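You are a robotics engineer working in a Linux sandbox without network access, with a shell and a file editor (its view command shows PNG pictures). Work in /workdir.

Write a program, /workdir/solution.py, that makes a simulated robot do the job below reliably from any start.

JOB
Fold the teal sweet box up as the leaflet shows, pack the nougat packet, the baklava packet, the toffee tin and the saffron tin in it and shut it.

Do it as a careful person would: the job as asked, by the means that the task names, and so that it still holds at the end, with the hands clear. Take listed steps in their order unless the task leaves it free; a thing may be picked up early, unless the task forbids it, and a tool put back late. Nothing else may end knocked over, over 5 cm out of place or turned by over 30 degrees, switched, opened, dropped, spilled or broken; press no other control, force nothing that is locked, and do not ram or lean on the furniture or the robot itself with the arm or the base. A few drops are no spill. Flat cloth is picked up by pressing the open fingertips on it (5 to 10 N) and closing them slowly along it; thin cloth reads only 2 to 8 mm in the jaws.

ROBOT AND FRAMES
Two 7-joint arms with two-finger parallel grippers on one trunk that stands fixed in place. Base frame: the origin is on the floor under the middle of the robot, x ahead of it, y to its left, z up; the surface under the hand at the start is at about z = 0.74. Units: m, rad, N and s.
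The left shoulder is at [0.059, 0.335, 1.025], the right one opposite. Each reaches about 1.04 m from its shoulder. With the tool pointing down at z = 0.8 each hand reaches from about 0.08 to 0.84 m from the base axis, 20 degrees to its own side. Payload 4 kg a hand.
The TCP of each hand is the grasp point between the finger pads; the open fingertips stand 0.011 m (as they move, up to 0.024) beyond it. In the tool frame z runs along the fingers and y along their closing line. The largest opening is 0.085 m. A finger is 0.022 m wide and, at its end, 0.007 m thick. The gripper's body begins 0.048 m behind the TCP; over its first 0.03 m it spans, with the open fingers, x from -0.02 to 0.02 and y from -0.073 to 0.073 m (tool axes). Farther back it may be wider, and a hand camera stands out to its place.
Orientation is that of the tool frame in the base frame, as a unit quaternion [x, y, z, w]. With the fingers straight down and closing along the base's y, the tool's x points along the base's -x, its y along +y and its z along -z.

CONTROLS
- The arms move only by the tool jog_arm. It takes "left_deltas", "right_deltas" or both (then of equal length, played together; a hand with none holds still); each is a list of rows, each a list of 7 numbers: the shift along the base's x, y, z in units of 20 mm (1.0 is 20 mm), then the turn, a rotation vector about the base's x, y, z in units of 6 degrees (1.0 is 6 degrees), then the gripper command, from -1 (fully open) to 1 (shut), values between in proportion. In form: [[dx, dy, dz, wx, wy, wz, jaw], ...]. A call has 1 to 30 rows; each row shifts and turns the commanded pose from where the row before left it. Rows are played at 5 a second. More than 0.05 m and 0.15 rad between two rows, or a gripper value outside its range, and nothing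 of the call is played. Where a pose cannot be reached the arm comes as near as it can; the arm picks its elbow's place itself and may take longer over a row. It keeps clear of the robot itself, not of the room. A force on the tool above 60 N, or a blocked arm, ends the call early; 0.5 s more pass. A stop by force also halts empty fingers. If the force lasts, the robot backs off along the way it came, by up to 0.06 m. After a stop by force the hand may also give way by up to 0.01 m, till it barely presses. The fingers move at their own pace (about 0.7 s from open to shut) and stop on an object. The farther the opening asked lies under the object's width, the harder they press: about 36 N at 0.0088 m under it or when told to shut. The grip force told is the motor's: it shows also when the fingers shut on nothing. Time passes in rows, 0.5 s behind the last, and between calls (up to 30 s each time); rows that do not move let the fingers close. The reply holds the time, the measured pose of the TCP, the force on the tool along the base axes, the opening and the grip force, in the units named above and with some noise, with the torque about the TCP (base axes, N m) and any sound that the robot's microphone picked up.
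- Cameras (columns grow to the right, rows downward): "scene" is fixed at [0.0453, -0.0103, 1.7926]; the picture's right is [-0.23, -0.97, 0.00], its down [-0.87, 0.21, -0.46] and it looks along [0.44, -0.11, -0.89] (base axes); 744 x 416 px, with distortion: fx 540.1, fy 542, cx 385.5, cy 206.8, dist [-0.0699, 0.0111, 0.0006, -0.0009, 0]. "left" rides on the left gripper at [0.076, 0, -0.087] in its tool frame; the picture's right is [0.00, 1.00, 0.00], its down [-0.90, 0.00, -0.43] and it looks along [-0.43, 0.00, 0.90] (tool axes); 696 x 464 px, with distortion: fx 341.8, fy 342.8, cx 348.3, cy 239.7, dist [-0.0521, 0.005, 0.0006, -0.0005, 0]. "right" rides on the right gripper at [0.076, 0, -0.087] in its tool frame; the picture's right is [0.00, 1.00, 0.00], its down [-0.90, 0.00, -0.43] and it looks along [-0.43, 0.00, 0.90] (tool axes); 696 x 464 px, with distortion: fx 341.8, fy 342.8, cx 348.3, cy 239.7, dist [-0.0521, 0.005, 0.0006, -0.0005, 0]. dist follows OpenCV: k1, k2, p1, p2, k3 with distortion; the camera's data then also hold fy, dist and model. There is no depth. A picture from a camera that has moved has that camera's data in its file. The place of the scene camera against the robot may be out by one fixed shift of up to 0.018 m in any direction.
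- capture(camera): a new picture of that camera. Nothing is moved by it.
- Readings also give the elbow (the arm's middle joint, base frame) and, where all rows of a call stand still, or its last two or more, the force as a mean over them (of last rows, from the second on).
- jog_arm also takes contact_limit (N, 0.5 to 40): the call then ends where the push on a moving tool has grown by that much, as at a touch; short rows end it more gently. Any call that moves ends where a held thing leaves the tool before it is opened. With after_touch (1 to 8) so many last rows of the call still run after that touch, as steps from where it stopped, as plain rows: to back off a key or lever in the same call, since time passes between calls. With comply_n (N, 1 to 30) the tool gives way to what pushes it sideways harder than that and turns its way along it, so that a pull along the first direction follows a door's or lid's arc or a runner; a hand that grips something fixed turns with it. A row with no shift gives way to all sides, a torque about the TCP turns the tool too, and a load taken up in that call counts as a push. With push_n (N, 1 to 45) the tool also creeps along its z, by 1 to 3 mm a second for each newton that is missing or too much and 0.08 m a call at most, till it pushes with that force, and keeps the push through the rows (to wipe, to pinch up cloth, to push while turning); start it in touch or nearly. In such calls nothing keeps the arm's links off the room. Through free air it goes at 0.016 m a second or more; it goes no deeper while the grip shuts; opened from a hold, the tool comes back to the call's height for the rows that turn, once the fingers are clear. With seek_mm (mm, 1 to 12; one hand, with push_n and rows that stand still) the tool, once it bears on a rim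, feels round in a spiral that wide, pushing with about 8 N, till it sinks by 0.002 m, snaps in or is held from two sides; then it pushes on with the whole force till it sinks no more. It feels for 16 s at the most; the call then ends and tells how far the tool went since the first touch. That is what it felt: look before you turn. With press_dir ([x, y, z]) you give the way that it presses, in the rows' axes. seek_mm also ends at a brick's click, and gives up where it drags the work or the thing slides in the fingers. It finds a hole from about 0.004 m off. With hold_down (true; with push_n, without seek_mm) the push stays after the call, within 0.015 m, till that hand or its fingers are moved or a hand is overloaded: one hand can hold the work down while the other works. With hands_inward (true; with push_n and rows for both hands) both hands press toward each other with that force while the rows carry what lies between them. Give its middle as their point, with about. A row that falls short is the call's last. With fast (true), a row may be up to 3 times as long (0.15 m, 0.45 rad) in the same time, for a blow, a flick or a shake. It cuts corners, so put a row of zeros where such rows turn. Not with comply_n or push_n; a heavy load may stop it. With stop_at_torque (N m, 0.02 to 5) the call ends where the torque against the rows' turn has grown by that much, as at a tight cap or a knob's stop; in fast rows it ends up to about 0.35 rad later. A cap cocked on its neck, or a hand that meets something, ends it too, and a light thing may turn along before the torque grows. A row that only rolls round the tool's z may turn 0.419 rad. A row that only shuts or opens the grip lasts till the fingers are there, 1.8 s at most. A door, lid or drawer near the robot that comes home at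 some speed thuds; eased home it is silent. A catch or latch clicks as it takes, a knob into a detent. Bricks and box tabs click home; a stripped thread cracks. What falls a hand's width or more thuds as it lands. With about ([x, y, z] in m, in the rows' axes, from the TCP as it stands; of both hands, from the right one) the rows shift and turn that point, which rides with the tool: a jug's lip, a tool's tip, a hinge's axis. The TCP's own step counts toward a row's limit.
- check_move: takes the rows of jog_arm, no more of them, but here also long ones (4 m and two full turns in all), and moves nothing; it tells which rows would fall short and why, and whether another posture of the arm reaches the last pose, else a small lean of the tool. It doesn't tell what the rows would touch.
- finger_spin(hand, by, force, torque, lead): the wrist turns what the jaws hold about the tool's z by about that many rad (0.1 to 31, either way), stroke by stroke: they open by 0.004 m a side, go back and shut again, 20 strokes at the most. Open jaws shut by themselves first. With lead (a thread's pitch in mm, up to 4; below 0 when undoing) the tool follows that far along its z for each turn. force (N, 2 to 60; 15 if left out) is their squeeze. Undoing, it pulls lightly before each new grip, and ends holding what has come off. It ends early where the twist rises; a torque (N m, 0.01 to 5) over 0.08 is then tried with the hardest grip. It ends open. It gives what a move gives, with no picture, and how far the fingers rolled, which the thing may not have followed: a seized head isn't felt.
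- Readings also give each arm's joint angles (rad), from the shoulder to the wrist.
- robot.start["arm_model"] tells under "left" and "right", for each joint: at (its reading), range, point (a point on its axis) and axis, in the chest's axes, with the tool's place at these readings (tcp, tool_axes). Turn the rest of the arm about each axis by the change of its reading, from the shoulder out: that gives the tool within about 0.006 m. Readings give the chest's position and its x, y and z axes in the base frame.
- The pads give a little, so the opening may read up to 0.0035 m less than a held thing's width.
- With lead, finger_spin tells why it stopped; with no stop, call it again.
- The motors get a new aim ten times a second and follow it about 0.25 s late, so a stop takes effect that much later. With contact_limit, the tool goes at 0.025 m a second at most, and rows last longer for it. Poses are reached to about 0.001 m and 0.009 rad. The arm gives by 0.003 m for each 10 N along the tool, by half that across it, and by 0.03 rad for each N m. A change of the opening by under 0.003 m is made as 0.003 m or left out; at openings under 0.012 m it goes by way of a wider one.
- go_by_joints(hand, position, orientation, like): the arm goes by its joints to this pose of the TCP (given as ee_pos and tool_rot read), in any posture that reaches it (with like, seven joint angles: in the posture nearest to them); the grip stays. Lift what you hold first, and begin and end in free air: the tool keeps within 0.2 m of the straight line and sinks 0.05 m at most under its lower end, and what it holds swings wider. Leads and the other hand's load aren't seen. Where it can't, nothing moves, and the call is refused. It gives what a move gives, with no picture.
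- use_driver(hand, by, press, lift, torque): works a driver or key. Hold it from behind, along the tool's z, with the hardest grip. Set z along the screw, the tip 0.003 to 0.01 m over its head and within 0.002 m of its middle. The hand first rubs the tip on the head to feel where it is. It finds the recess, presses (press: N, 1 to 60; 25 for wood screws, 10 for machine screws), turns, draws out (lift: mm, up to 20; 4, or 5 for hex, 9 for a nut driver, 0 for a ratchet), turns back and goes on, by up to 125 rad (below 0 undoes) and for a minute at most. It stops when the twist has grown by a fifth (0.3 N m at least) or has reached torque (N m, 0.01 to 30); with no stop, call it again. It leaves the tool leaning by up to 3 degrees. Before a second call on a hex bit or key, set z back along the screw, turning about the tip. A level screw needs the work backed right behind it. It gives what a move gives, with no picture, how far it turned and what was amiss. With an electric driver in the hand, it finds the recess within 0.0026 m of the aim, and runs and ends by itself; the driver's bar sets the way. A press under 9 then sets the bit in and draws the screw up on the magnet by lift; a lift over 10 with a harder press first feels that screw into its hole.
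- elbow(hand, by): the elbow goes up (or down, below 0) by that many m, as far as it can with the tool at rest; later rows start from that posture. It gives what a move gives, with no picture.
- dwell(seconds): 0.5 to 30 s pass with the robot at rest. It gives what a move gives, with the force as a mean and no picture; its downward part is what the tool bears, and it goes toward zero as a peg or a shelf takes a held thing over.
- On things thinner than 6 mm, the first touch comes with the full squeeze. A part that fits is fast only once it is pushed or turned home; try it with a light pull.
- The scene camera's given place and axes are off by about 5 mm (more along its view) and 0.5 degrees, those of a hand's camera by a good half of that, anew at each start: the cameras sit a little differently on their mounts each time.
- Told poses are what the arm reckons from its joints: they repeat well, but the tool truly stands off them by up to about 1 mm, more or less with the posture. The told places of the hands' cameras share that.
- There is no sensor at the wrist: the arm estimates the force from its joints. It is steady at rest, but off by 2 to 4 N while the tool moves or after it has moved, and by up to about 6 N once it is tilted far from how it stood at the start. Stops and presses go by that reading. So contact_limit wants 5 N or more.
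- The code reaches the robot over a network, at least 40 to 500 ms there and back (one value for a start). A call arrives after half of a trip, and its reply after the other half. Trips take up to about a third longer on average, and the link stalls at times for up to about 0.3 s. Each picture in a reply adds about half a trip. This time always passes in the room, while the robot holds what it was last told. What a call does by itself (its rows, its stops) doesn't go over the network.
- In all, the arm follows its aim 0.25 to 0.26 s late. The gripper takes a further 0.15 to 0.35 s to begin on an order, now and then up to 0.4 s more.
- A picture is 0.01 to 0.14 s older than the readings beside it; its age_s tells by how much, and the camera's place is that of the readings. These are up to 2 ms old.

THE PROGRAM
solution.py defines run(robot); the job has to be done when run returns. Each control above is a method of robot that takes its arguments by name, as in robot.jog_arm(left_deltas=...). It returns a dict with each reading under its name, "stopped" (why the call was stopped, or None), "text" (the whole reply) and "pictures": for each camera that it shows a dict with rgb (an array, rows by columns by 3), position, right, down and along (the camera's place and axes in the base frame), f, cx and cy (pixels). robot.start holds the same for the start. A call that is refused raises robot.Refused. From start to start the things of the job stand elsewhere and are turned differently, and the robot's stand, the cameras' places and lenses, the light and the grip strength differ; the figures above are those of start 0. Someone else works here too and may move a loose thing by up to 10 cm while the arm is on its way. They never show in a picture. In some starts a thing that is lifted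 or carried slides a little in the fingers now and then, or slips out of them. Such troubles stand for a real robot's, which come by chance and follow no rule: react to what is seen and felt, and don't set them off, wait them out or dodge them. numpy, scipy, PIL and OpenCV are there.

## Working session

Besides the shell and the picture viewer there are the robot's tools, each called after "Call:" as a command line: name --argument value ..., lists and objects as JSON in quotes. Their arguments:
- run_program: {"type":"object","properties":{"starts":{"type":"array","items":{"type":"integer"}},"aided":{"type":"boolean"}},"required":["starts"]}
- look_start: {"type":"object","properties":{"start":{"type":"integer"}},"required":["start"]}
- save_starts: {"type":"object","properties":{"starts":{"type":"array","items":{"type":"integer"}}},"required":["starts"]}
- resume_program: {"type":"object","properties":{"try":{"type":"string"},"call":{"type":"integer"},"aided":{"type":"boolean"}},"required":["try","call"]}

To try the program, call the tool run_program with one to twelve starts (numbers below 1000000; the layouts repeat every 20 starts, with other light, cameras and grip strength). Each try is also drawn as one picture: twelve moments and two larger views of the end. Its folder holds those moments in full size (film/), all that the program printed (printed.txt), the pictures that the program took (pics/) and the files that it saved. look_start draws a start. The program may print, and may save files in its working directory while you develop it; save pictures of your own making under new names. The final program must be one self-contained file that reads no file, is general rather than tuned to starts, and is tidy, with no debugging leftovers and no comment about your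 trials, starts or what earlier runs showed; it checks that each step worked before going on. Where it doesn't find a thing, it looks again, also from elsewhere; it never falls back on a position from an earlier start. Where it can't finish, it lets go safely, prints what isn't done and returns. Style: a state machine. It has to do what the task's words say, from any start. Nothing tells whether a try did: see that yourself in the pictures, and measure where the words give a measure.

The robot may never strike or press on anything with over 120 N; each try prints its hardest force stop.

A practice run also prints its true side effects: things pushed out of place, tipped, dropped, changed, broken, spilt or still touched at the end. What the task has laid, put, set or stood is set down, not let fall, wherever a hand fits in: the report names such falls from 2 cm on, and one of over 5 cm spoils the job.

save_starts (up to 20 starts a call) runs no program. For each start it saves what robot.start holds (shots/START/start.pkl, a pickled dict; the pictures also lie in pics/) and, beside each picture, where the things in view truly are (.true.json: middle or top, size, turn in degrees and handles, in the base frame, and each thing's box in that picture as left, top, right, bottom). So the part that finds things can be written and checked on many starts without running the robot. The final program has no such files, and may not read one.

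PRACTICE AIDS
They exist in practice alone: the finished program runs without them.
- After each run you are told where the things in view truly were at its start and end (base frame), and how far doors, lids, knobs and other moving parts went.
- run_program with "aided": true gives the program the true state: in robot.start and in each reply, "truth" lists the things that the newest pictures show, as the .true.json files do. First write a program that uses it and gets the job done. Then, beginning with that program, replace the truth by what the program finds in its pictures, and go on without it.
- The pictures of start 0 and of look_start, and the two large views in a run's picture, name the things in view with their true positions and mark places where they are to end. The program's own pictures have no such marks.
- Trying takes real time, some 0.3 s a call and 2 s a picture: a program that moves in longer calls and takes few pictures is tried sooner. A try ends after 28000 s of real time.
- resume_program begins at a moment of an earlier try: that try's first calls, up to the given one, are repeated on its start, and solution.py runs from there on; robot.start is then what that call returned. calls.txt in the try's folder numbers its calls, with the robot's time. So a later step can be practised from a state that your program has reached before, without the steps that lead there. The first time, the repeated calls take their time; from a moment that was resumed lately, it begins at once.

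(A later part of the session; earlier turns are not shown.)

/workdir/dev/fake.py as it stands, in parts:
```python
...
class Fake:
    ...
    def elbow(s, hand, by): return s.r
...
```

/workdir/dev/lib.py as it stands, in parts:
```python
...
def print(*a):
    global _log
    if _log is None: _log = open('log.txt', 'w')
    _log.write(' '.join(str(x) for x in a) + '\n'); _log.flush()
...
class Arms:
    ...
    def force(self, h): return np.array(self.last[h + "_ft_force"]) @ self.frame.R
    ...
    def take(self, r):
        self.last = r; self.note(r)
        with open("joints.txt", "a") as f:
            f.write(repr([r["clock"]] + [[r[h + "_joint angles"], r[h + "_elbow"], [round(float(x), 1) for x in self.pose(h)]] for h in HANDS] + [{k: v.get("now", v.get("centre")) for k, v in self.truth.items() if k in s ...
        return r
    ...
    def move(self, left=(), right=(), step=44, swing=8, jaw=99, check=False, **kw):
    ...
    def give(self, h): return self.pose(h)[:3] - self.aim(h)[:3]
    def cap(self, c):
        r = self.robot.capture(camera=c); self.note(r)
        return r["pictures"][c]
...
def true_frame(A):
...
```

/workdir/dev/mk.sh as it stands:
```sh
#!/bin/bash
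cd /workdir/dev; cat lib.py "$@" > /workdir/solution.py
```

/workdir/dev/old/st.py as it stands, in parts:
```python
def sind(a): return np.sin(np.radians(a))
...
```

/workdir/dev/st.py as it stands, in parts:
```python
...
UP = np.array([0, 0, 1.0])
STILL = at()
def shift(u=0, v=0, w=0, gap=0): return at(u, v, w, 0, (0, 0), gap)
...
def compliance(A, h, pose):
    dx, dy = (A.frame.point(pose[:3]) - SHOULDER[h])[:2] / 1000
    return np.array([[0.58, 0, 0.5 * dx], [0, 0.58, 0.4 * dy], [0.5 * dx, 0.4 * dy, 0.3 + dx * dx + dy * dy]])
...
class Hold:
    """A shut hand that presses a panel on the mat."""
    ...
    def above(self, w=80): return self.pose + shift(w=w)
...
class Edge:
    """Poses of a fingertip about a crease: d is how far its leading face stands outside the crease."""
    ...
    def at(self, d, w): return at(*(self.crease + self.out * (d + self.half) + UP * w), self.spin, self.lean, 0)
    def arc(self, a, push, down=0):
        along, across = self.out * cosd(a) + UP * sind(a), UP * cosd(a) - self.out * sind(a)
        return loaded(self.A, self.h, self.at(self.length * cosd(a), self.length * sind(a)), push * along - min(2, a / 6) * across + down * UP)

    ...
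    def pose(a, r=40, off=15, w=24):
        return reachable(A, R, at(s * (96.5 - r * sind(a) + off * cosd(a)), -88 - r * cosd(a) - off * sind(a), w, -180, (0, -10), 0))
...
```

```bash
cd /workdir/dev
cat ../runs/031_start8/log.txt | cut -c1-170
```

```text
side-1 z0 -0.8 give 10.5 t16 l -149,19,23 d-10,0,-4 F-12,-1,-2 r 40,-13,6 d12,3,21 F5,4,27 rs=28 
 over t19 l -88,17,23 d-4,-1,-1 F-6,0,1 rs=134 
side1 z0 -0.6 give 7.7 t27 l 145,20,30 d8,1,7 F15,0,4 r -43,-13,6 d2,3,17 F-6,0,28 ls=36 rs=66 
 over t30 l 86,18,29 d2,0,3 F5,0,0 ls=129 
ear11 t37 l 85,47,10 d-2,0,0 F-3,2,-1 ls=42 lfe=165 
ear-11 t47 l -87,48,10 d0,1,0 F0,-1,0 rfe=171 ls=50 rs=60 lfe=84 
front z0 -0.7 give 6.6 t57 l -11,178,42 d1,7,1 F-1,7,3 r -11,7,7 d7,2,19 F-2,0,26 rfe=92 iw=15 wt=36 
 out t59 l -9,207,7 d1,1,0 F0,0,0 iw=0 wt=18 
 over t61 l -10,127,25 d0,3,1 F2,4,2 iw=27 wt=101 
 fork t64 l -10,149,19 d0,1,0 F-1,1,-1 g44.5 iw=13 wt=49 
 pinch t67 l -11,149,20 d-1,1,0 F-4,2,-1 g2.9  
 pull t69 l -11,106,67 d-1,3,-1 F-1,4,-4 g3.2 r -11,7,7 d7,3,19 F-1,2,26 iw=2 wt=24 fw=70 
 let go t71 l -11,135,97 d-1,0,0 F1,1,-1 g25.9 iw=10 wt=46 fw=32 
 rest t73 l -9,168,34 d1,0,0 F0,1,-1  
pinch -1 -20.0 t78 l 35,166,32 d0,0,0 F1,0,0 r -95,-20,19 d3,1,7 F0,3,11 g2.9 rs=88 box2,0,0,0
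 raise t80 l 35,90,63 d0,2,1 F2,1,0 r -95,-20,19 d3,1,6 F0,3,10 g3.2 iw=13 wt=60 ls=52 fw=70 lfe=99 box2,0,0,0
 hook t81 l 35,53,61 d0,0,2 F-1,1,3 r -95,-20,19 d3,1,6 F0,3,10 g3.2 wt=63 ls=62 fw=90 lfe=133 box2,0,0,0
near free t83 l 35,53,61 d0,0,2 F-1,1,3  box2,0,0,0
pinch 1 -20.0 t87 l 35,54,60 d0,1,1 F-1,0,2 r 97,-56,18 d0,-1,0 F3,0,2 g3.2 iw=16 wt=66 ls=90 fw=88 lfe=90 
 down t89 l 36,50,42 d1,1,2 F-1,0,2 r 97,-55,18 d0,0,0 F2,1,2 g3.2 rfe=94 iw=23 wt=86 rs=89 fw=90 
far free t91 l 35,50,41 d0,1,1 F0,0,2  
take over t93 l 35,49,41 d0,0,1 F-3,-1,2 r -53,47,39 d-1,0,1 F-1,2,-1 wt=89 
touch t96 l 54,72,38 d0,1,0 F0,-1,-2 g54.1 r -52,47,39 d0,0,1 F0,2,1 rfe=90 fw=87 
both t98 l 54,74,22 d0,1,0 F0,-1,-2 g41.9 r -51,52,18 d1,-2,3 F-1,0,4 iw=44 wt=97 
held t100 l 56,82,16 d1,2,6 F-1,1,6 g30.1 r -39,6,6 d3,4,11 F0,4,15 iw=57 
 shut t101 l 56,84,16 d1,-2,4 F0,-2,3 g21.1 iw=87 wt=78 fw=91 
 lean t103 l 56,85,16 d1,-1,2 F5,-6,2 g17.3 rfe=90 iw=100 wt=69 fw=89 lfe=90 
 square t104 l 56,87,17 d1,-1,3 F2,-2,3 g12.5 iw=105 
 shut t106 l 55,89,16 d0,3,4 F-3,5,7 g12.2 iw=110 
 lean t108 l 55,84,16 d0,-2,1 F1,-5,1 g17.6 iw=108 
 square t110 l 55,88,15 d0,0,1 F0,-2,5 g9.6 iw=105 wt=76 
   NOTE heard: click, click
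press 30 t114 l 55,89,14 d0,1,0 F0,-1,0 g13.4 r -54,85,50 d5,3,16 F-1,1,20 iw=90 wt=90 
locked t116 l 55,89,85 d0,1,0 F0,0,-2 g26.2 r -52,86,89 d0,0,1 F-2,0,-1  
tray t125 l -3,44,6 d5,-3,19 F0,0,29 r -130,-139,111 d0,1,1 F-2,0,2  
back ear -1 t128 r -80,-51,25 d3,-1,1 F4,-2,0 rbe=172 
 off t129 r -63,-115,76 d0,1,1 F-1,0,0 rbe=89 
back ear 1 t134 r 79,-50,24 d-4,-1,0 F-8,-4,4 lbe=172 
 off t135 r 62,-115,76 d0,0,1 F-1,0,0 lbe=89 
near wing z0 -0.6 give -0.5 t145 l 44,-226,6 d9,-4,25 F7,0,23 r -129,-257,23 d1,1,0 F0,1,-1 rlw=5 
near wing z0 0.1 give 5.9 t151 l 44,-226,6 d9,-4,25 F7,1,22 r -135,-258,21 d-6,0,-3 F-9,1,-1 rlw=38 
 over t154 r -75,-258,6 d-3,0,6 F-9,0,17 rlw=172 
far wing z0 -0.3 give 8.2 t162 l -48,-228,6 d1,-7,22 F-3,1,24 r 135,-260,21 d8,-1,3 F12,0,1 rlw=90 llw=32 
 over t165 r 76,-257,6 d4,1,6 F4,1,7 llw=172 
flap z0 -0.7 give 9.2 t174 l 1,-203,6 d8,-1,22 F4,4,23 r -1,-358,20 d1,-9,0 F2,-10,1 lf=30 llw=88 
 over t177 r 0,-322,24 d0,-4,-1 F-1,-4,0 lf=95 
flap off t180 r 0,-344,74 d0,0,-1 F-1,0,-1 lf=46 box0,5,0,0
pinch wing t185 l -3,38,6 d5,-9,19 F4,-7,24 r -91,-257,18 d1,0,0 F0,3,1 g3.2  
 lifted t188 l -3,38,6 d5,-8,20 F3,-8,25 r -92,-172,147 d-1,0,-1 F-2,2,-5 g2.9 l=3 
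 let go t191 r -92,-226,116 d0,0,0 F1,1,2 g24.0 l=-1 
 upright t196 l -3,38,6 d5,-8,19 F3,-7,25 r 0,-84,192 d0,-1,0 F-1,1,0 l=10 
 rest t200 r 0,-323,138 d0,1,-1 F-1,3,0  
grasp nougat packet t209 l -118,397,-1 d-1,0,0 F-1,1,0 g41.6 l=0 bw=30 
   grip 4.5
 carry t213 l 34,-26,71 d-1,0,0 F-1,-1,-2 g41.6  
 down t215 l 34,-25,6 d-1,1,1 F3,0,-1 g41.6  
   at [33.45 -25.42 13] -91.0 0
grasp toffee tin t227 l 101,294,1 d-2,1,1 F2,-2,-1 g51.2  
   grip 4.3
 carry t230 l 35,47,69 d-2,1,0 F2,0,0 g51.2  
 down t231 l 36,47,4 d-1,1,1 F1,-1,0 g51.2  
   at [35.19 46.62 12] -12.0 0
grasp baklava packet t243 r 121,-464,1 d0,0,0 F-1,2,2 g46.7  
   grip 8.1
 carry t248 r -35,-26,71 d0,0,0 F-2,1,0 g46.7  
 down t249 r -34,-26,5 d1,0,1 F0,1,4 g46.1  
   at [-34.54 -26.61 13] -91.0 0
grasp saffron tin t265 r 17,-469,0 d0,1,1 F-2,1,0 g51.2  
   grip 3.5
 carry t270 r -37,47,69 d0,1,0 F-2,2,1 g51.2  
 down t272 r -38,48,4 d-1,2,1 F-2,2,3 g50.9  
   at [-36.81 46.36 12] 168.0 0
158 t285 l -2,106,15 d-2,1,1 F0,0,0 r 0,29,100 d0,2,1 F-1,1,2 l=67 
handed t287 l -1,99,102 d-1,1,2 F0,0,3 r 0,29,99 d0,1,0 F-1,1,2 l=69 
braced t290 l -1,99,102 d-1,1,2 F1,0,2 r 0,-103,41 d0,1,0 F-2,1,1 bw=90 
tuck (70, 68, 3) t291 l -1,98,92 d-1,3,2 F0,2,2 r 0,-103,41 d0,-1,0 F-3,-1,2 l=70 lf=61 
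tuck (72, 82, 5) t292 l -1,95,83 d-1,4,1 F1,4,2 r 0,-103,41 d0,-2,0 F-3,-2,2 l=72 lf=77 
tuck (73, 92, 6.5) t293 l -1,92,78 d-1,5,1 F0,5,2 r 0,-103,41 d0,-3,0 F-3,-4,2 l=74 lf=88 
tuck (73.5, 114, 8) t294 l -1,84,76 d-1,6,1 F1,7,1 r 0,-103,41 d0,-4,0 F-2,-5,1 lf=112 
tuck (76.5, 114, 8) t295 l -1,85,67 d-1,5,1 F1,5,1 r 0,-103,41 d0,-3,0 F-1,-4,1 l=77 lf=116 
tuck (79.5, 111, 8) t296 l -1,87,58 d-1,5,1 F1,4,2 r 0,-102,41 d0,-3,0 F-1,-4,1 l=79 
released t297 l -2,109,56 d-2,1,1 F0,-1,0 r 0,-103,41 d0,1,0 F-1,1,1 lf=95 
above t299 l -2,77,108 d-2,1,1 F-2,0,0 r 0,-103,41 d0,1,1 F-1,1,2  
171 t300 l -1,57,79 d-1,1,1 F-1,-1,0 r 0,-103,41 d0,1,1 F-1,0,2  
174 t301 l -2,58,72 d-2,1,1 F0,0,0 r 0,-103,41 d0,1,1 F-1,1,1 l=84 
177 t302 l -2,59,63 d-2,2,1 F0,1,0 r 0,-103,41 d0,1,1 F-1,1,2 l=87 lf=92 
180 t303 l -2,59,55 d-2,1,1 F0,0,1 r 0,-103,41 d0,1,1 F-1,1,2 l=90 lf=90 
home t304 l -4,59,48 d-2,1,1 F2,1,0 r 0,-103,41 d0,1,1 F-1,1,2 l=92 lf=88 
off t306 l -2,150,200 d-2,0,0 F0,-1,1 r 0,-198,200 d0,2,0 F-2,2,1  
later t317 l -2,150,200 d-2,0,0 F0,0,0 r 0,-198,200 d0,2,0 F-2,2,1  
```

```bash
cd /workdir/dev; for k in 0 7; do echo == $k; grep -n "z0\|click\|press\|square" ../runs/031_start$k/log.txt | cut -c1-150; done; echo == 4;  grep -n "z0\|click\|press\|square\|tuck\|handed\|braced\|released\|above" ../runs/031_start4/log.txt | cut -c1-150; echo == 9;  grep -n "z0\|click\|press\|square\|pinch wing\|lifted\|upright\|SHORT" ../runs/031_start9/log.txt | cut -c1-150; echo == 5; grep "z0" ../runs/031_start5/log.txt | cut -c1-150; tail -9 ../runs/031_start5/log.txt | cut -c1-250
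```

```text
== 0
1:side-1 z0 0.0 give 0.1 t16 l -139,19,28 d0,0,0 F1,1,1 r 40,-12,7 d11,3,21 F5,1,29  
2:side-1 z0 -0.0 give 9.1 t22 l -148,18,25 d-9,-1,-3 F-10,-3,1 r 40,-13,7 d11,3,21 F6,3,29 rs=31 
4:side1 z0 0.4 give 10.0 t33 l 147,20,28 d10,1,6 F14,0,4 r -43,-13,7 d0,2,15 F-4,-2,29 ls=35 rs=66 
8:front z0 -0.0 give 6.3 t64 l -9,178,42 d3,6,0 F1,9,5 r -10,8,7 d7,2,18 F1,0,29 iw=16 wt=36 rfe=92 
29: square t112 l 58,88,16 d3,0,2 F2,1,4 g9.2 rs=88 
30:   NOTE heard: click, click
31:press 30 t116 l 57,87,13 d2,-1,-1 F1,1,1 g13.2 r -52,84,51 d6,3,15 F-1,1,20 iw=88 wt=91 
38:near wing z0 -0.1 give 0.3 t147 l 46,-229,8 d11,-7,26 F7,-4,26 r -129,-258,24 d0,0,0 F0,1,-3  
39:near wing z0 -0.2 give -0.1 t153 l 46,-228,8 d11,-7,26 F7,-4,26 r -129,-258,24 d0,0,0 F-1,-1,-2  
40:near wing z0 0.1 give -0.1 t159 l 46,-228,8 d11,-7,26 F5,-3,28 r -129,-258,24 d0,0,0 F-2,0,-1  
41:near wing z0 0.0 give 0.2 t165 l 46,-228,8 d11,-7,26 F6,-2,28 r -129,-257,24 d0,1,0 F0,0,-3  
== 7
1:side-1 z0 -0.7 give 0.7 t16 l -140,19,28 d-1,0,1 F0,-1,0 r 39,-12,7 d12,4,25 F6,1,24  
2:side-1 z0 0.1 give 8.7 t22 l -148,18,25 d-9,-1,-2 F-11,-3,0 r 39,-12,7 d11,4,25 F6,2,24 rs=33 
4:side1 z0 -0.6 give 0.2 t33 l 138,19,23 d0,1,0 F0,-1,0 r -43,-13,7 d4,3,21 F-6,-1,27 rs=66 
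5:side1 z0 0.1 give 0.0 t39 l 137,19,23 d0,1,0 F-1,-1,-1 r -42,-13,7 d4,3,21 F-5,-3,26  
6:side1 z0 0.0 give 9.0 t44 l 146,21,29 d9,2,6 F14,0,2 r -43,-13,7 d3,4,21 F-6,-1,26 ls=32 
10:front z0 -0.8 give 6.6 t74 l -11,178,42 d0,7,2 F1,7,5 r -11,7,6 d8,3,23 F0,-1,26 iw=16 rfe=88 wt=36 
31: square t124 l 56,87,16 d1,-1,4 F2,-2,4 g9.1 wt=71 ls=88 box0,-2,0,0
32:   NOTE heard: click, click
33:press 30 t128 l 54,88,12 d-1,0,0 F-1,0,0 g13.3 r -53,84,50 d8,3,20 F4,1,22 iw=90 wt=89 
40:near wing z0 -0.6 give -0.5 t162 l 43,-227,6 d10,-4,25 F4,0,22 r -129,-258,24 d0,0,1 F0,1,-2  
41:near wing z0 0.1 give -0.5 t167 l 43,-227,6 d10,-4,25 F4,0,20 r -129,-258,24 d1,1,0 F0,1,-2  
42:near wing z0 -0.2 give -1.1 t173 l 43,-227,6 d10,-4,25 F4,0,20 r -128,-257,24 d1,1,0 F-1,2,0  
43:near wing z0 0.1 give -0.7 t179 l 43,-227,6 d10,-4,25 F4,0,23 r -129,-257,24 d1,1,1 F0,2,-2  
== 4
1:side-1 z0 -0.8 give 9.3 t17 l -148,19,25 d-9,1,-2 F-14,0,0 r 39,-12,6 d9,4,20 F7,0,28 rs=32 
3:side1 z0 -0.7 give 9.4 t28 l 147,20,27 d9,1,4 F15,-1,2 r -45,-14,6 d-2,3,15 F-8,-4,33 ls=34 rs=67 
7:front z0 -1.1 give 5.0 t60 l -9,176,41 d2,5,1 F0,9,4 r -12,7,6 d4,3,17 F-1,-2,29 wt=37 iw=18 rfe=92 
28: square t112 l 57,89,14 d2,0,1 F-2,1,5 g9.2 wt=58 
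29:press 30 t117 l 56,88,12 d1,0,-1 F0,0,-1 g13.7 r -52,85,51 d5,4,17 F0,-1,24 wt=69 iw=106 
30:   NOTE heard: click, click
31:press 42 t121 l 56,88,13 d1,0,-1 F0,1,0 g13.2 r -52,84,49 d7,6,22 F0,-2,33 wt=90 iw=90 
38:near wing z0 -0.6 give 0.7 t156 l 47,-229,6 d12,-7,24 F3,-3,30 r -130,-259,24 d-1,0,1 F-1,-1,-2 rlw=5 
39:near wing z0 -0.1 give 6.2 t163 l 47,-228,6 d12,-7,24 F3,-3,29 r -135,-259,21 d-6,-1,-2 F-12,1,-2 rlw=38 
41:far wing z0 -0.7 give 7.4 t175 l -45,-228,6 d2,-7,19 F-6,1,29 r 135,-259,23 d7,-1,5 F13,-2,-1 llw=36 rlw=92 
43:flap z0 -0.6 give 6.9 t189 l 2,-204,6 d8,-3,19 F0,2,29 r -2,-356,23 d0,-7,2 F0,-14,2 llw=90 lf=36 
72:handed t301 l 3,99,100 d3,1,0 F-2,0,4 r 0,28,100 d0,0,1 F-1,-2,0 lf=51 
73:braced t305 l 3,99,100 d3,1,0 F-2,1,3 r 0,-104,41 d0,0,1 F-1,-4,-2 bw=90 
74:tuck (70, 68, 3) t306 l 4,97,91 d4,2,0 F-1,3,4 r 0,-103,42 d0,-1,1 F-1,-7,-2 lf=67 
75:tuck (72, 82, 5) t307 l 4,94,82 d4,3,1 F-1,3,2 r 0,-103,42 d0,-2,1 F-1,-8,-1 l=71 lf=82 
76:tuck (73, 92, 6.5) t308 l 4,91,77 d4,3,0 F-1,5,4 r 0,-103,42 d0,-3,1 F-1,-10,-1 lf=93 
77:tuck (73.5, 108, 8) t310 l 4,84,75 d4,3,1 F-2,6,2 r -1,-103,42 d-1,-4,1 F-1,-11,-2 lf=110 
78:tuck (76.5, 108, 8) t311 l 4,85,66 d4,3,0 F2,5,3 r -1,-102,42 d-1,-3,1 F-1,-9,-2 l=75 lf=113 
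79:tuck (79.5, 105, 8) t312 l 4,87,57 d4,3,1 F0,4,3 r -1,-102,42 d-1,-2,1 F-1,-9,-2 l=78 
80:released t314 l 3,109,55 d3,1,0 F-1,-1,1 r -1,-104,42 d-1,0,2 F1,-2,-2 l=81 lf=93 bw=88 
81:above t316 l 4,77,106 d4,1,0 F-2,1,2 r -1,-104,42 d-1,0,2 F1,-3,-2  
== 9
1:side-1 z0 -0.7 give -0.6 t17 l -138,19,28 d1,1,1 F1,0,-1 r 39,-12,7 d10,6,25 F5,2,26  box2,0,-1,0
2:side-1 z0 0.0 give 7.4 t24 l -146,21,26 d-7,3,-1 F-10,0,1 r 38,-12,7 d9,6,25 F4,2,26 rs=34 
4:side1 z0 -0.8 give 9.0 t36 l 146,20,28 d9,2,6 F14,1,3 r -48,-15,7 d-4,4,21 F-12,-5,33 ls=36 rs=62 
8:front z0 -0.9 give 5.8 t70 l -10,177,41 d1,6,1 F2,9,2 r -12,6,7 d5,4,23 F-2,-3,29 iw=16 wt=38 rfe=90 
29: square t125 l 57,89,15 d2,1,2 F3,1,4 g9.1 wt=58 
30:press 30 t129 l 56,87,13 d1,-1,0 F1,-2,0 g14.0 r -52,83,51 d6,5,22 F2,2,24 iw=103 wt=70 
31:   NOTE heard: click, click
32:press 42 t139 l 56,90,14 d1,1,1 F1,0,0 g13.3 r -53,82,49 d8,6,30 F3,1,32 iw=90 wt=90 
39:near wing z0 -0.4 give -0.1 t175 l 47,-227,6 d13,-4,21 F7,-2,25 r -129,-259,23 d0,-1,0 F-1,0,-1  
40:near wing z0 -0.2 give 8.0 t182 l 47,-227,6 d13,-4,21 F7,-1,25 r -137,-259,20 d-8,-1,-3 F-12,2,0 rlw=32 
42:far wing z0 -0.4 give -0.2 t194 l -45,-228,6 d4,-4,17 F-3,-1,29 r 127,-260,17 d0,-1,-1 F0,1,-1 rlw=92 llw=3 
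43:far wing z0 -0.2 give 8.0 t201 l -44,-227,6 d4,-4,17 F-2,-1,29 r 135,-260,21 d8,-2,3 F12,2,-1 llw=35 
45:flap z0 -0.6 give 1.1 t214 l 2,-203,5 d10,0,17 F3,4,24 r -2,-350,21 d0,-1,-1 F-2,1,0 llw=90 
46:flap z0 0.2 give 8.6 t221 l 2,-203,5 d10,1,17 F2,4,25 r 0,-357,21 d2,-9,-1 F2,-8,0 lf=33 
49:pinch wing t234 l 1,40,6 d8,-3,15 F4,-6,25 r -91,-258,18 d1,-1,0 F0,1,0 g3.2 rlw=90 
50: lifted t236 l 0,41,6 d8,-2,15 F4,-6,26 r -93,-174,148 d-1,-2,0 F-2,-1,-4 g2.8 l=-4 
52: upright t245 l 0,41,6 d7,-2,15 F4,-5,26 r 0,-84,192 d0,-1,0 F0,-1,1 l=10 
72:SHORT t329 l 2,260,132 d2,0,2 F0,0,0 r -27,-1,235 d0,0,0 F1,-1,0 g51.1  
== 5
side-1 z0 -0.7 give -0.1 t16 l -139,19,28 d0,1,1 F0,2,0 r 39,-12,7 d11,5,25 F5,0,21 rs=7 
side-1 z0 0.0 give 5.9 t22 l -145,18,25 d-6,-1,-3 F-8,-1,-2 r 39,-13,7 d11,4,25 F6,0,20 rs=40 
side1 z0 -0.4 give 7.9 t32 l 145,20,30 d8,2,7 F12,2,4 r -43,-12,7 d3,6,22 F-6,-3,24 rs=66 ls=36 
front z0 -0.7 give 8.5 t64 l -12,180,42 d0,8,2 F0,9,5 r -10,9,7 d8,5,23 F2,0,21 rfe=89 fw=4 wt=32 iw=15 
 lean t111 l 55,86,17 d0,0,3 F-1,-2,5 g16.9 rfe=90 rs=88 fw=89 wt=70 iw=99 ls=88 lfe=90 
 square t112 l 56,87,18 d1,-1,5 F0,0,6 g14.3 wt=73 
 shut t114 l 56,90,17 d1,4,6 F1,3,7 g12.0 wt=70 iw=110 
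 lean t116 l 55,85,17 d0,-1,4 F1,-3,4 g16.4 iw=108 
 square t118 l 55,89,16 d0,1,3 F2,1,4 g9.6 wt=80 iw=101 
   NOTE right hand out of reach, approached as far as the arm can: row 5 (row 5: the arm would meet the other arm; short by 0.025 m and 0.052 rad)
SHORT t120 l 54,89,16 d-1,1,3 F-1,0,5 g9.6 r -48,64,70 d0,0,0 F0,0,-2  
[0.232, 1.265, 0.311, 0.515, -0.307, 1.538, -0.03] [0.981, 1.093, 0.695, 0.909, -0.812, 1.047, -1.986]
gave up
```

```bash
cd /workdir/dev; cat > e19.py <<'E'

def trial(A, h, hold, name, crease, out, length, spin, tag, push=21, down=2.5, wait=0, couple=1, over=1, lifts=(4, 8, 10.5), ratchet=False, steps=False):
    e = Edge(A, h, crease, out, length, spin, 11, over)
    t = np.cross(UP, e.out)
    gap = 24 if ratchet else 0
    def P(a, f, d=0, yaw=0, roll=0):
        p = e.arc(a, f, d)
        if couple != 1:
            p[2] += (1 - couple) * (compliance(A, h, p) @ (f * e.out))[2]
        if ratchet:
            p[3] += yaw; p[4:6] += t[:2] * roll; p[6] = gap; p[:3] += e.out * 19 * abs(sind(yaw))
        return p
    n = length + 6
    g = shift(gap=gap)
    A.move(**{h: [e.at(n, 12) + g, e.at(n, -3) + g, STILL], hold.h: [hold.against()]})
    z0 = A.pose(h)[2] - e.crease[2]; e.crease[2] += z0
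    if ratchet:
        way = [P(0, 0, down, -4), P(0, push / 2, down, -4), P(0, push, down, -4), P(0, push, 0, -4, 3) + shift(w=1), P(0, push, 0, -4, 6) + shift(w=2), STILL,
               P(0, push, 0, 4, 6) + shift(w=2), STILL, P(3, push, 0, 4, 6) + shift(w=2), P(6, push, 0, 4, 6) + shift(w=2)]
    else:
        way = [P(0, 0, down), P(0, push / 2, down), P(0, push, down)] + [STILL] * wait + [P(a, push) for a in lifts]
    against = [hold.against(), hold.against(-0.27 * push * e.out[:2]), hold.against(-0.55 * push * e.out[:2])]
    def rep(tag):
        th = A.truth["teal sweet box " + name]["now"]
        w = A.pose(h)[2] - e.crease[2] - (2 if ratchet else 0)
        print(f"{tag:8} z0 {z0:4.1f} w {w:4.1f} th {th:4.1f} slip {w - length * sind(th):4.1f} give {A.give(h) @ e.out:4.1f},{A.give(h)[2]:4.1f} F {A.force(h) @ e.out:3.0f},{A.force(h)[2]:3.0f} d {(A.pose(h)[:3] - e.crease) @ e.out - e.half:.1f}")
    if steps:
        for i, p in enumerate(way):
            A.move(**{h: [p], hold.h: [against[min(i, 2)]]}); rep(f" {i}")
    else:
        A.move(**{h: way, hold.h: against}); rep(tag)
    A.move(**{h: [e.at(n, 9) + g, e.at(n, 14) + g], hold.h: [hold.against()]})
    true_frame(A)

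def series(A, *args):
    for tag, kw in (("base", {}), ("wait", dict(wait=2)), ("down", dict(down=9)), ("downwait", dict(down=9, wait=2, lifts=(0, 4, 8, 10.5))), ("nocouple", dict(couple=0, lifts=(3, 6, 9, 12, 14))), ("p14", dict(push=14)), ("p28", dict(push=28)),
                    ("slow", dict(lifts=(0, 1.5, 3, 4.5, 6, 8, 10.5))), ("under", dict(over=-3)), ("over5", dict(over=5)), ("steps", dict(steps=True)), ("ratchet", dict(ratchet=True))):
        trial(A, *args, tag, **kw)

def run(robot):
    A = Arms(robot)
    true_frame(A)
    hold = Hold(A, L, 45, -228, 24)
    A.move(left=[hold.above(150) + shift(v=150), hold.above(110)], right=[at(-150, -330, 170, -180, (0, 0), 0)], fast=True)
    A.take(robot.elbow(hand=R, by=0.3)); A.take(robot.elbow(hand=L, by=0.3))
    A.cap("scene")
    A.move(left=[hold.above(12), hold.above(0)], right=[at(-150, -258, 50)])
    A.cap(R)
    series(A, R, hold, "right lid wing", (-92, -258), (-1, 0), 40, -180)
    old, hold = hold, Hold(A, R, 40, -12, 24)
    A.move(left=[old.above(0), old.above(100), at(-100, 170, 170, 180, (0, 0), 0)], right=[at(w=100), STILL, hold.above(110) + shift(v=-60)])
    A.move(left=[at(-160, 18, 60)], right=[hold.above(12), hold.above(0)]); A.cap(L)
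    series(A, L, hold, "right side", (-96.5, 18), (-1, 0), 47, 180)
E
./mk.sh st.py e19.py; python3 fake.py 0 7 9
```

```text
Traceback (most recent call last):
  File "/workdir/dev/fake.py", line 37, in <module>
    f = Fake(int(k)); m.run(f); print(k, 'ok', f.r['clock'], f.calls)
                      ~~~~~^^^
  File "/workdir/solution.py", line 461, in run
    series(A, L, hold, "right side", (-96.5, 18), (-1, 0), 47, 180)
    ~~~~~~^^^^^^^^^^^^^^^^^^^^^^^^^^^^^^^^^^^^^^^^^^^^^^^^^^^^^^^^^
  File "/workdir/solution.py", line 446, in series
    trial(A, *args, tag, **kw)
    ~~~~~^^^^^^^^^^^^^^^^^^^^^
  File "/workdir/solution.py", line 439, in trial
    A.move(**{h: way, hold.h: against}); rep(tag)
                                         ~~~^^^^^
  File "/workdir/solution.py", line 432, in rep
    th = A.truth["teal sweet box " + name]["now"]
         ~~~~~~~^^^^^^^^^^^^^^^^^^^^^^^^^^
KeyError: 'teal sweet box right side'
```

Call:
run_program --starts '[0,7,9]' --aided true

```text
start 0: the program ran to its end; ended at 133 s after 91 calls; force stops 1, the hardest at 60 N; side effects: sweet box is still touched; picture: runs/032_start0/film.png
truly, at the start (base frame, m): teal sweet box middle [0.493, -0.027, 0.745], turned 178.0 degrees; nougat packet middle [0.588, 0.276, 0.754], turned -2.0 degrees; teal sweet box inside top [0.493, -0.029, 0.747], turned 178.0 degrees; baklava packet middle [0.361, -0.489, 0.753], turned -121.0 degrees; toffee tin middle [0.412, 0.365, 0.749], turned 15.0 degrees; saffron tin middle [0.612, -0.437, 0.753], turned -107.0 degrees; teal sweet box inner wall middle [0.498, 0.143, 0.745], turned to 0.0 degrees (shut 90.0, open 0.0); teal sweet box wall top middle [0.497, 0.116, 0.745], turned to -0.0 degrees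 (shut 90.0, open 0.0); teal sweet box front wall middle [0.496, 0.089, 0.745], turned to -0.0 degrees (shut 90.0, open 0.0); teal sweet box left front ear middle [0.617, 0.086, 0.745], turned to -0.0 degrees (shut 90.0, open 0.0); teal sweet box right front ear middle [0.376, 0.094, 0.745], turned to -0.0 degrees (shut 90.0, open 0.0); teal sweet box lid middle [0.486, -0.253, 0.745], turned to 0.0 degrees (shut 90.0, open 0.0); teal sweet box back wall middle [0.489, -0.143, 0.745], turned to -0.0 degrees (shut 90.0, open 0.0); teal sweet box left lid wing middle [0.596, -0.26, 0.745], turned to 0.0 degrees (shut 90.0, open 0.0); teal sweet box right lid wing middle [0.375, -0.253, 0.745], turned to 0.0 degrees (shut 90.0, open 0.0); teal sweet box lid flap middle [0.482, -0.359, 0.745], turned to 0.0 degrees (shut 90.0, open 0.0)
truly, at the end (base frame, m): teal sweet box middle [0.493, -0.027, 0.745], turned 179.0 degrees; nougat packet middle [0.589, 0.276, 0.754], turned -2.0 degrees; teal sweet box inside top [0.493, -0.029, 0.747], turned 179.0 degrees; baklava packet middle [0.362, -0.489, 0.753], turned -121.0 degrees; saffron tin middle [0.613, -0.437, 0.753], turned -107.0 degrees; teal sweet box right side middle [0.372, -0.025, 0.745], turned to -0.0 degrees (shut 90.0, open 0.0); grey work mat middle [0.491, -0.087, 0.742], turned -92.0 degrees; teal sweet box left side middle [0.613, -0.03, 0.746], turned to 0.0 degrees (shut 90.0, open 0.0); teal sweet box back wall middle [0.49, -0.143, 0.745], turned to 0.0 degrees (shut 90.0, open 0.0); teal sweet box right front ear middle [0.375, 0.093, 0.745], turned to 0.0 degrees (shut 90.0, open 0.0); teal sweet box left back ear middle [0.61, -0.145, 0.746], turned to 0.0 degrees (shut 90.0, open 0.0); teal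 sweet box right back ear middle [0.37, -0.14, 0.745], turned to 0.0 degrees (shut 90.0, open 0.0); teal sweet box front wall middle [0.495, 0.088, 0.745], turned to 0.0 degrees (shut 90.0, open 0.0); teal sweet box left front ear middle [0.616, 0.087, 0.746], turned to 0.0 degrees (shut 90.0, open 0.0); teal sweet box wall top middle [0.496, 0.116, 0.746], turned to -0.0 degrees (shut 90.0, open 0.0); teal sweet box inner wall middle [0.496, 0.143, 0.746], turned to -0.0 degrees (shut 90.0, open 0.0)
truly, parts that move: teal sweet box inner wall turns from 90 (shut) to 0 (open) degrees: 0 at the start, 0 to 0 on the way, -0 at the end; teal sweet box wall top turns from 90 (shut) to 0 (open) degrees: -0 at the start, -0 to -0 on the way, -0 at the end; teal sweet box front wall turns from 90 (shut) to 0 (open) degrees: -0 at the start, -0 to -0 on the way, 0 at the end; teal sweet box left front ear turns from 90 (shut) to 0 (open) degrees: -0 at the start, -0 to -0 on the way, 0 at the end; teal sweet box right front ear turns from 90 (shut) to 0 (open) degrees: -0 at the start, -0 to -0 on the way, 0 at the end; teal sweet box lid turns from 90 (shut) to 0 (open) degrees: 0 at the start, 0 to 0 on the way, 0 at the end; teal sweet box back wall turns from 90 (shut) to 0 (open) degrees: -0 at the start, -0 to -0 on the way, 0 at the end; teal sweet box left lid wing turns from 90 (shut) to 0 (open) degrees: 0 at the start, 0 to 0.2 on the way, 0.2 at the end

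start 7: the program ran to its end; ended at 127 s after 91 calls; force stops 0; side effects: sweet box is still touched; picture: runs/032_start7/film.png
truly, at the start (base frame, m): teal sweet box middle [0.656, 0.044, 0.745], turned 179.0 degrees; nougat packet middle [0.564, 0.391, 0.753], turned -37.0 degrees; teal sweet box inside top [0.656, 0.042, 0.747], turned 179.0 degrees; baklava packet middle [0.486, -0.383, 0.754], turned 114.0 degrees; toffee tin middle [0.724, 0.28, 0.753], turned -132.0 degrees; saffron tin middle [0.571, -0.39, 0.753], turned -74.0 degrees; teal sweet box right lid wing middle [0.543, -0.184, 0.745], turned to 0.0 degrees (shut 90.0, open 0.0); teal sweet box right back ear middle [0.535, -0.07, 0.745], turned to 0.0 degrees (shut 90.0, open 0.0); teal sweet box inner wall middle [0.658, 0.214, 0.745], turned to 0.0 degrees (shut 90.0, open 0.0); teal sweet box lid middle [0.654, -0.182, 0.745], turned to 0.0 degrees (shut 90.0, open 0.0); teal sweet box right front ear middle [0.537, 0.163, 0.745], turned to -0.0 degrees (shut 90.0, open 0.0); teal sweet box wall top middle [0.658, 0.187, 0.745], turned to -0.0 degrees (shut 90.0, open 0.0); teal sweet box front wall middle [0.658, 0.16, 0.745], turned to -0.0 degrees (shut 90.0, open 0.0); teal sweet box back wall middle [0.655, -0.072, 0.745], turned to -0.0 degrees (shut 90.0, open 0.0); teal sweet box lid flap middle [0.653, -0.288, 0.745], turned to 0.0 degrees (shut 90.0, open 0.0); grey work mat middle [0.656, -0.016, 0.742], turned -91.0 degrees
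truly, at the end (base frame, m): teal sweet box middle [0.658, 0.043, 0.745], turned 179.0 degrees; nougat packet middle [0.564, 0.391, 0.753], turned -36.0 degrees; teal sweet box inside top [0.658, 0.041, 0.747], turned 179.0 degrees; baklava packet middle [0.486, -0.383, 0.754], turned 114.0 degrees; toffee tin middle [0.724, 0.28, 0.753], turned -132.0 degrees; saffron tin middle [0.571, -0.39, 0.753], turned -74.0 degrees; teal sweet box right side middle [0.537, 0.044, 0.746], turned to 0.9 degrees (shut 90.0, open 0.0); grey work mat middle [0.656, -0.016, 0.742], turned -91.0 degrees; teal sweet box left side middle [0.778, 0.042, 0.745], turned to 0.0 degrees (shut 90.0, open 0.0); teal sweet box back wall middle [0.656, -0.073, 0.745], turned to 0.0 degrees (shut 90.0, open 0.0); teal sweet box right front ear middle [0.538, 0.161, 0.746], turned to 0.0 degrees (shut 90.0, open 0.0); teal sweet box left back ear middle [0.777, -0.073, 0.746], turned to 0.0 degrees (shut 90.0, open 0.0); teal sweet box front wall middle [0.659, 0.159, 0.746], turned to 0.0 degrees (shut 90.0, open 0.0); teal sweet box right back ear middle [0.536, -0.071, 0.746], turned to 0.0 degrees (shut 90.0, open 0.0); teal sweet box left front ear middle [0.779, 0.159, 0.746], turned to 0.0 degrees (shut 90.0, open 0.0); teal sweet box wall top middle [0.659, 0.186, 0.746], turned to -0.0 degrees (shut 90.0, open 0.0)
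truly, parts that move: teal sweet box right lid wing turns from 90 (shut) to 0 (open) degrees: 0 at the start, 0 to 11.3 on the way, 0.4 at the end; teal sweet box right back ear turns from 90 (shut) to 0 (open) degrees: 0 at the start, 0 to 0 on the way, 0 at the end; teal sweet box inner wall turns from 90 (shut) to 0 (open) degrees: 0 at the start, 0 to 0 on the way, -0 at the end; teal sweet box lid turns from 90 (shut) to 0 (open) degrees: 0 at the start, 0 to 0 on the way, 0 at the end; teal sweet box right front ear turns from 90 (shut) to 0 (open) degrees: -0 at the start, -0 to -0 on the way, 0 at the end; teal sweet box wall top turns from 90 (shut) to 0 (open) degrees: -0 at the start, -0 to -0 on the way, -0 at the end; teal sweet box front wall turns from 90 (shut) to 0 (open) degrees: -0 at the start, -0 to -0 on the way, 0 at the end; teal sweet box back wall turns from 90 (shut) to 0 (open) degrees: -0 at the start, -0 to -0 on the way, 0 at the end

start 9: the program ran to its end; ended at 152 s after 91 calls; force stops 0; side effects: sweet box is still touched; picture: runs/032_start9/film.png
truly, at the start (base frame, m): teal sweet box middle [0.493, 0.194, 0.745], turned -177.0 degrees; nougat packet middle [0.433, 0.478, 0.754], turned -38.0 degrees; teal sweet box inside top [0.494, 0.192, 0.747], turned -177.0 degrees; baklava packet middle [0.39, -0.247, 0.754], turned -143.0 degrees; toffee tin middle [0.608, 0.481, 0.753], turned 85.0 degrees; saffron tin middle [0.585, -0.336, 0.749], turned -106.0 degrees; teal sweet box right lid wing middle [0.394, -0.041, 0.745], turned to 0.0 degrees (shut 90.0, open 0.0); teal sweet box right back ear middle [0.379, 0.073, 0.745], turned to 0.0 degrees (shut 90.0, open 0.0); teal sweet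 box lid middle [0.504, -0.032, 0.745], turned to 0.0 degrees (shut 90.0, open 0.0); teal sweet box inner wall middle [0.485, 0.363, 0.745], turned to 0.0 degrees (shut 90.0, open 0.0); teal sweet box wall top middle [0.487, 0.337, 0.745], turned to -0.0 degrees (shut 90.0, open 0.0); teal sweet box back wall middle [0.499, 0.078, 0.745], turned to -0.0 degrees (shut 90.0, open 0.0); teal sweet box front wall middle [0.488, 0.309, 0.745], turned to -0.0 degrees (shut 90.0, open 0.0); teal sweet box lid flap middle [0.509, -0.138, 0.745], turned to 0.0 degrees (shut 90.0, open 0.0); teal sweet box right front ear middle [0.367, 0.305, 0.745], turned to -0.0 degrees (shut 90.0, open 0.0); grey work mat middle [0.496, 0.134, 0.742], turned -87.0 degrees
truly, at the end (base frame, m): teal sweet box middle [0.494, 0.194, 0.745], turned -178.0 degrees; nougat packet middle [0.433, 0.478, 0.754], turned -38.0 degrees; teal sweet box inside top [0.494, 0.192, 0.747], turned -178.0 degrees; baklava packet middle [0.391, -0.247, 0.754], turned -143.0 degrees; toffee tin middle [0.608, 0.481, 0.753], turned 85.0 degrees; teal sweet box right side middle [0.373, 0.189, 0.746], turned to 1.0 degrees (shut 90.0, open 0.0); grey work mat middle [0.497, 0.134, 0.742], turned -87.0 degrees; teal sweet box left side middle [0.615, 0.199, 0.746], turned to 0.0 degrees (shut 90.0, open 0.0); teal sweet box back wall middle [0.499, 0.079, 0.745], turned to 0.0 degrees (shut 90.0, open 0.0); teal sweet box right front ear middle [0.369, 0.307, 0.746], turned to 0.0 degrees (shut 90.0, open 0.0); teal sweet box left back ear middle [0.619, 0.084, 0.746], turned to 0.0 degrees (shut 90.0, open 0.0); teal sweet box right back ear middle [0.378, 0.074, 0.746], turned to 0.0 degrees (shut 90.0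, open 0.0); teal sweet box front wall middle [0.489, 0.31, 0.745], turned to 0.0 degrees (shut 90.0, open 0.0); teal sweet box left front ear middle [0.61, 0.316, 0.746], turned to 0.0 degrees (shut 90.0, open 0.0); teal sweet box wall top middle [0.488, 0.337, 0.746], turned to -0.0 degrees (shut 90.0, open 0.0); teal sweet box inner wall middle [0.487, 0.364, 0.746], turned to -0.0 degrees (shut 90.0, open 0.0)
truly, parts that move: teal sweet box right lid wing turns from 90 (shut) to 0 (open) degrees: 0 at the start, 0 to 10.3 on the way, 0.5 at the end; teal sweet box right back ear turns from 90 (shut) to 0 (open) degrees: 0 at the start, 0 to 0 on the way, 0 at the end; teal sweet box lid turns from 90 (shut) to 0 (open) degrees: 0 at the start, 0 to 0 on the way, 0 at the end; teal sweet box inner wall turns from 90 (shut) to 0 (open) degrees: 0 at the start, 0 to 0 on the way, -0 at the end; teal sweet box wall top turns from 90 (shut) to 0 (open) degrees: -0 at the start, -0 to -0 on the way, -0 at the end; teal sweet box back wall turns from 90 (shut) to 0 (open) degrees: -0 at the start, -0 to -0 on the way, 0 at the end; teal sweet box front wall turns from 90 (shut) to 0 (open) degrees: -0 at the start, -0 to -0 on the way, 0 at the end; teal sweet box lid flap turns from 90 (shut) to 0 (open) degrees: 0 at the start, 0 to 0 on the way, 0 at the end
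```

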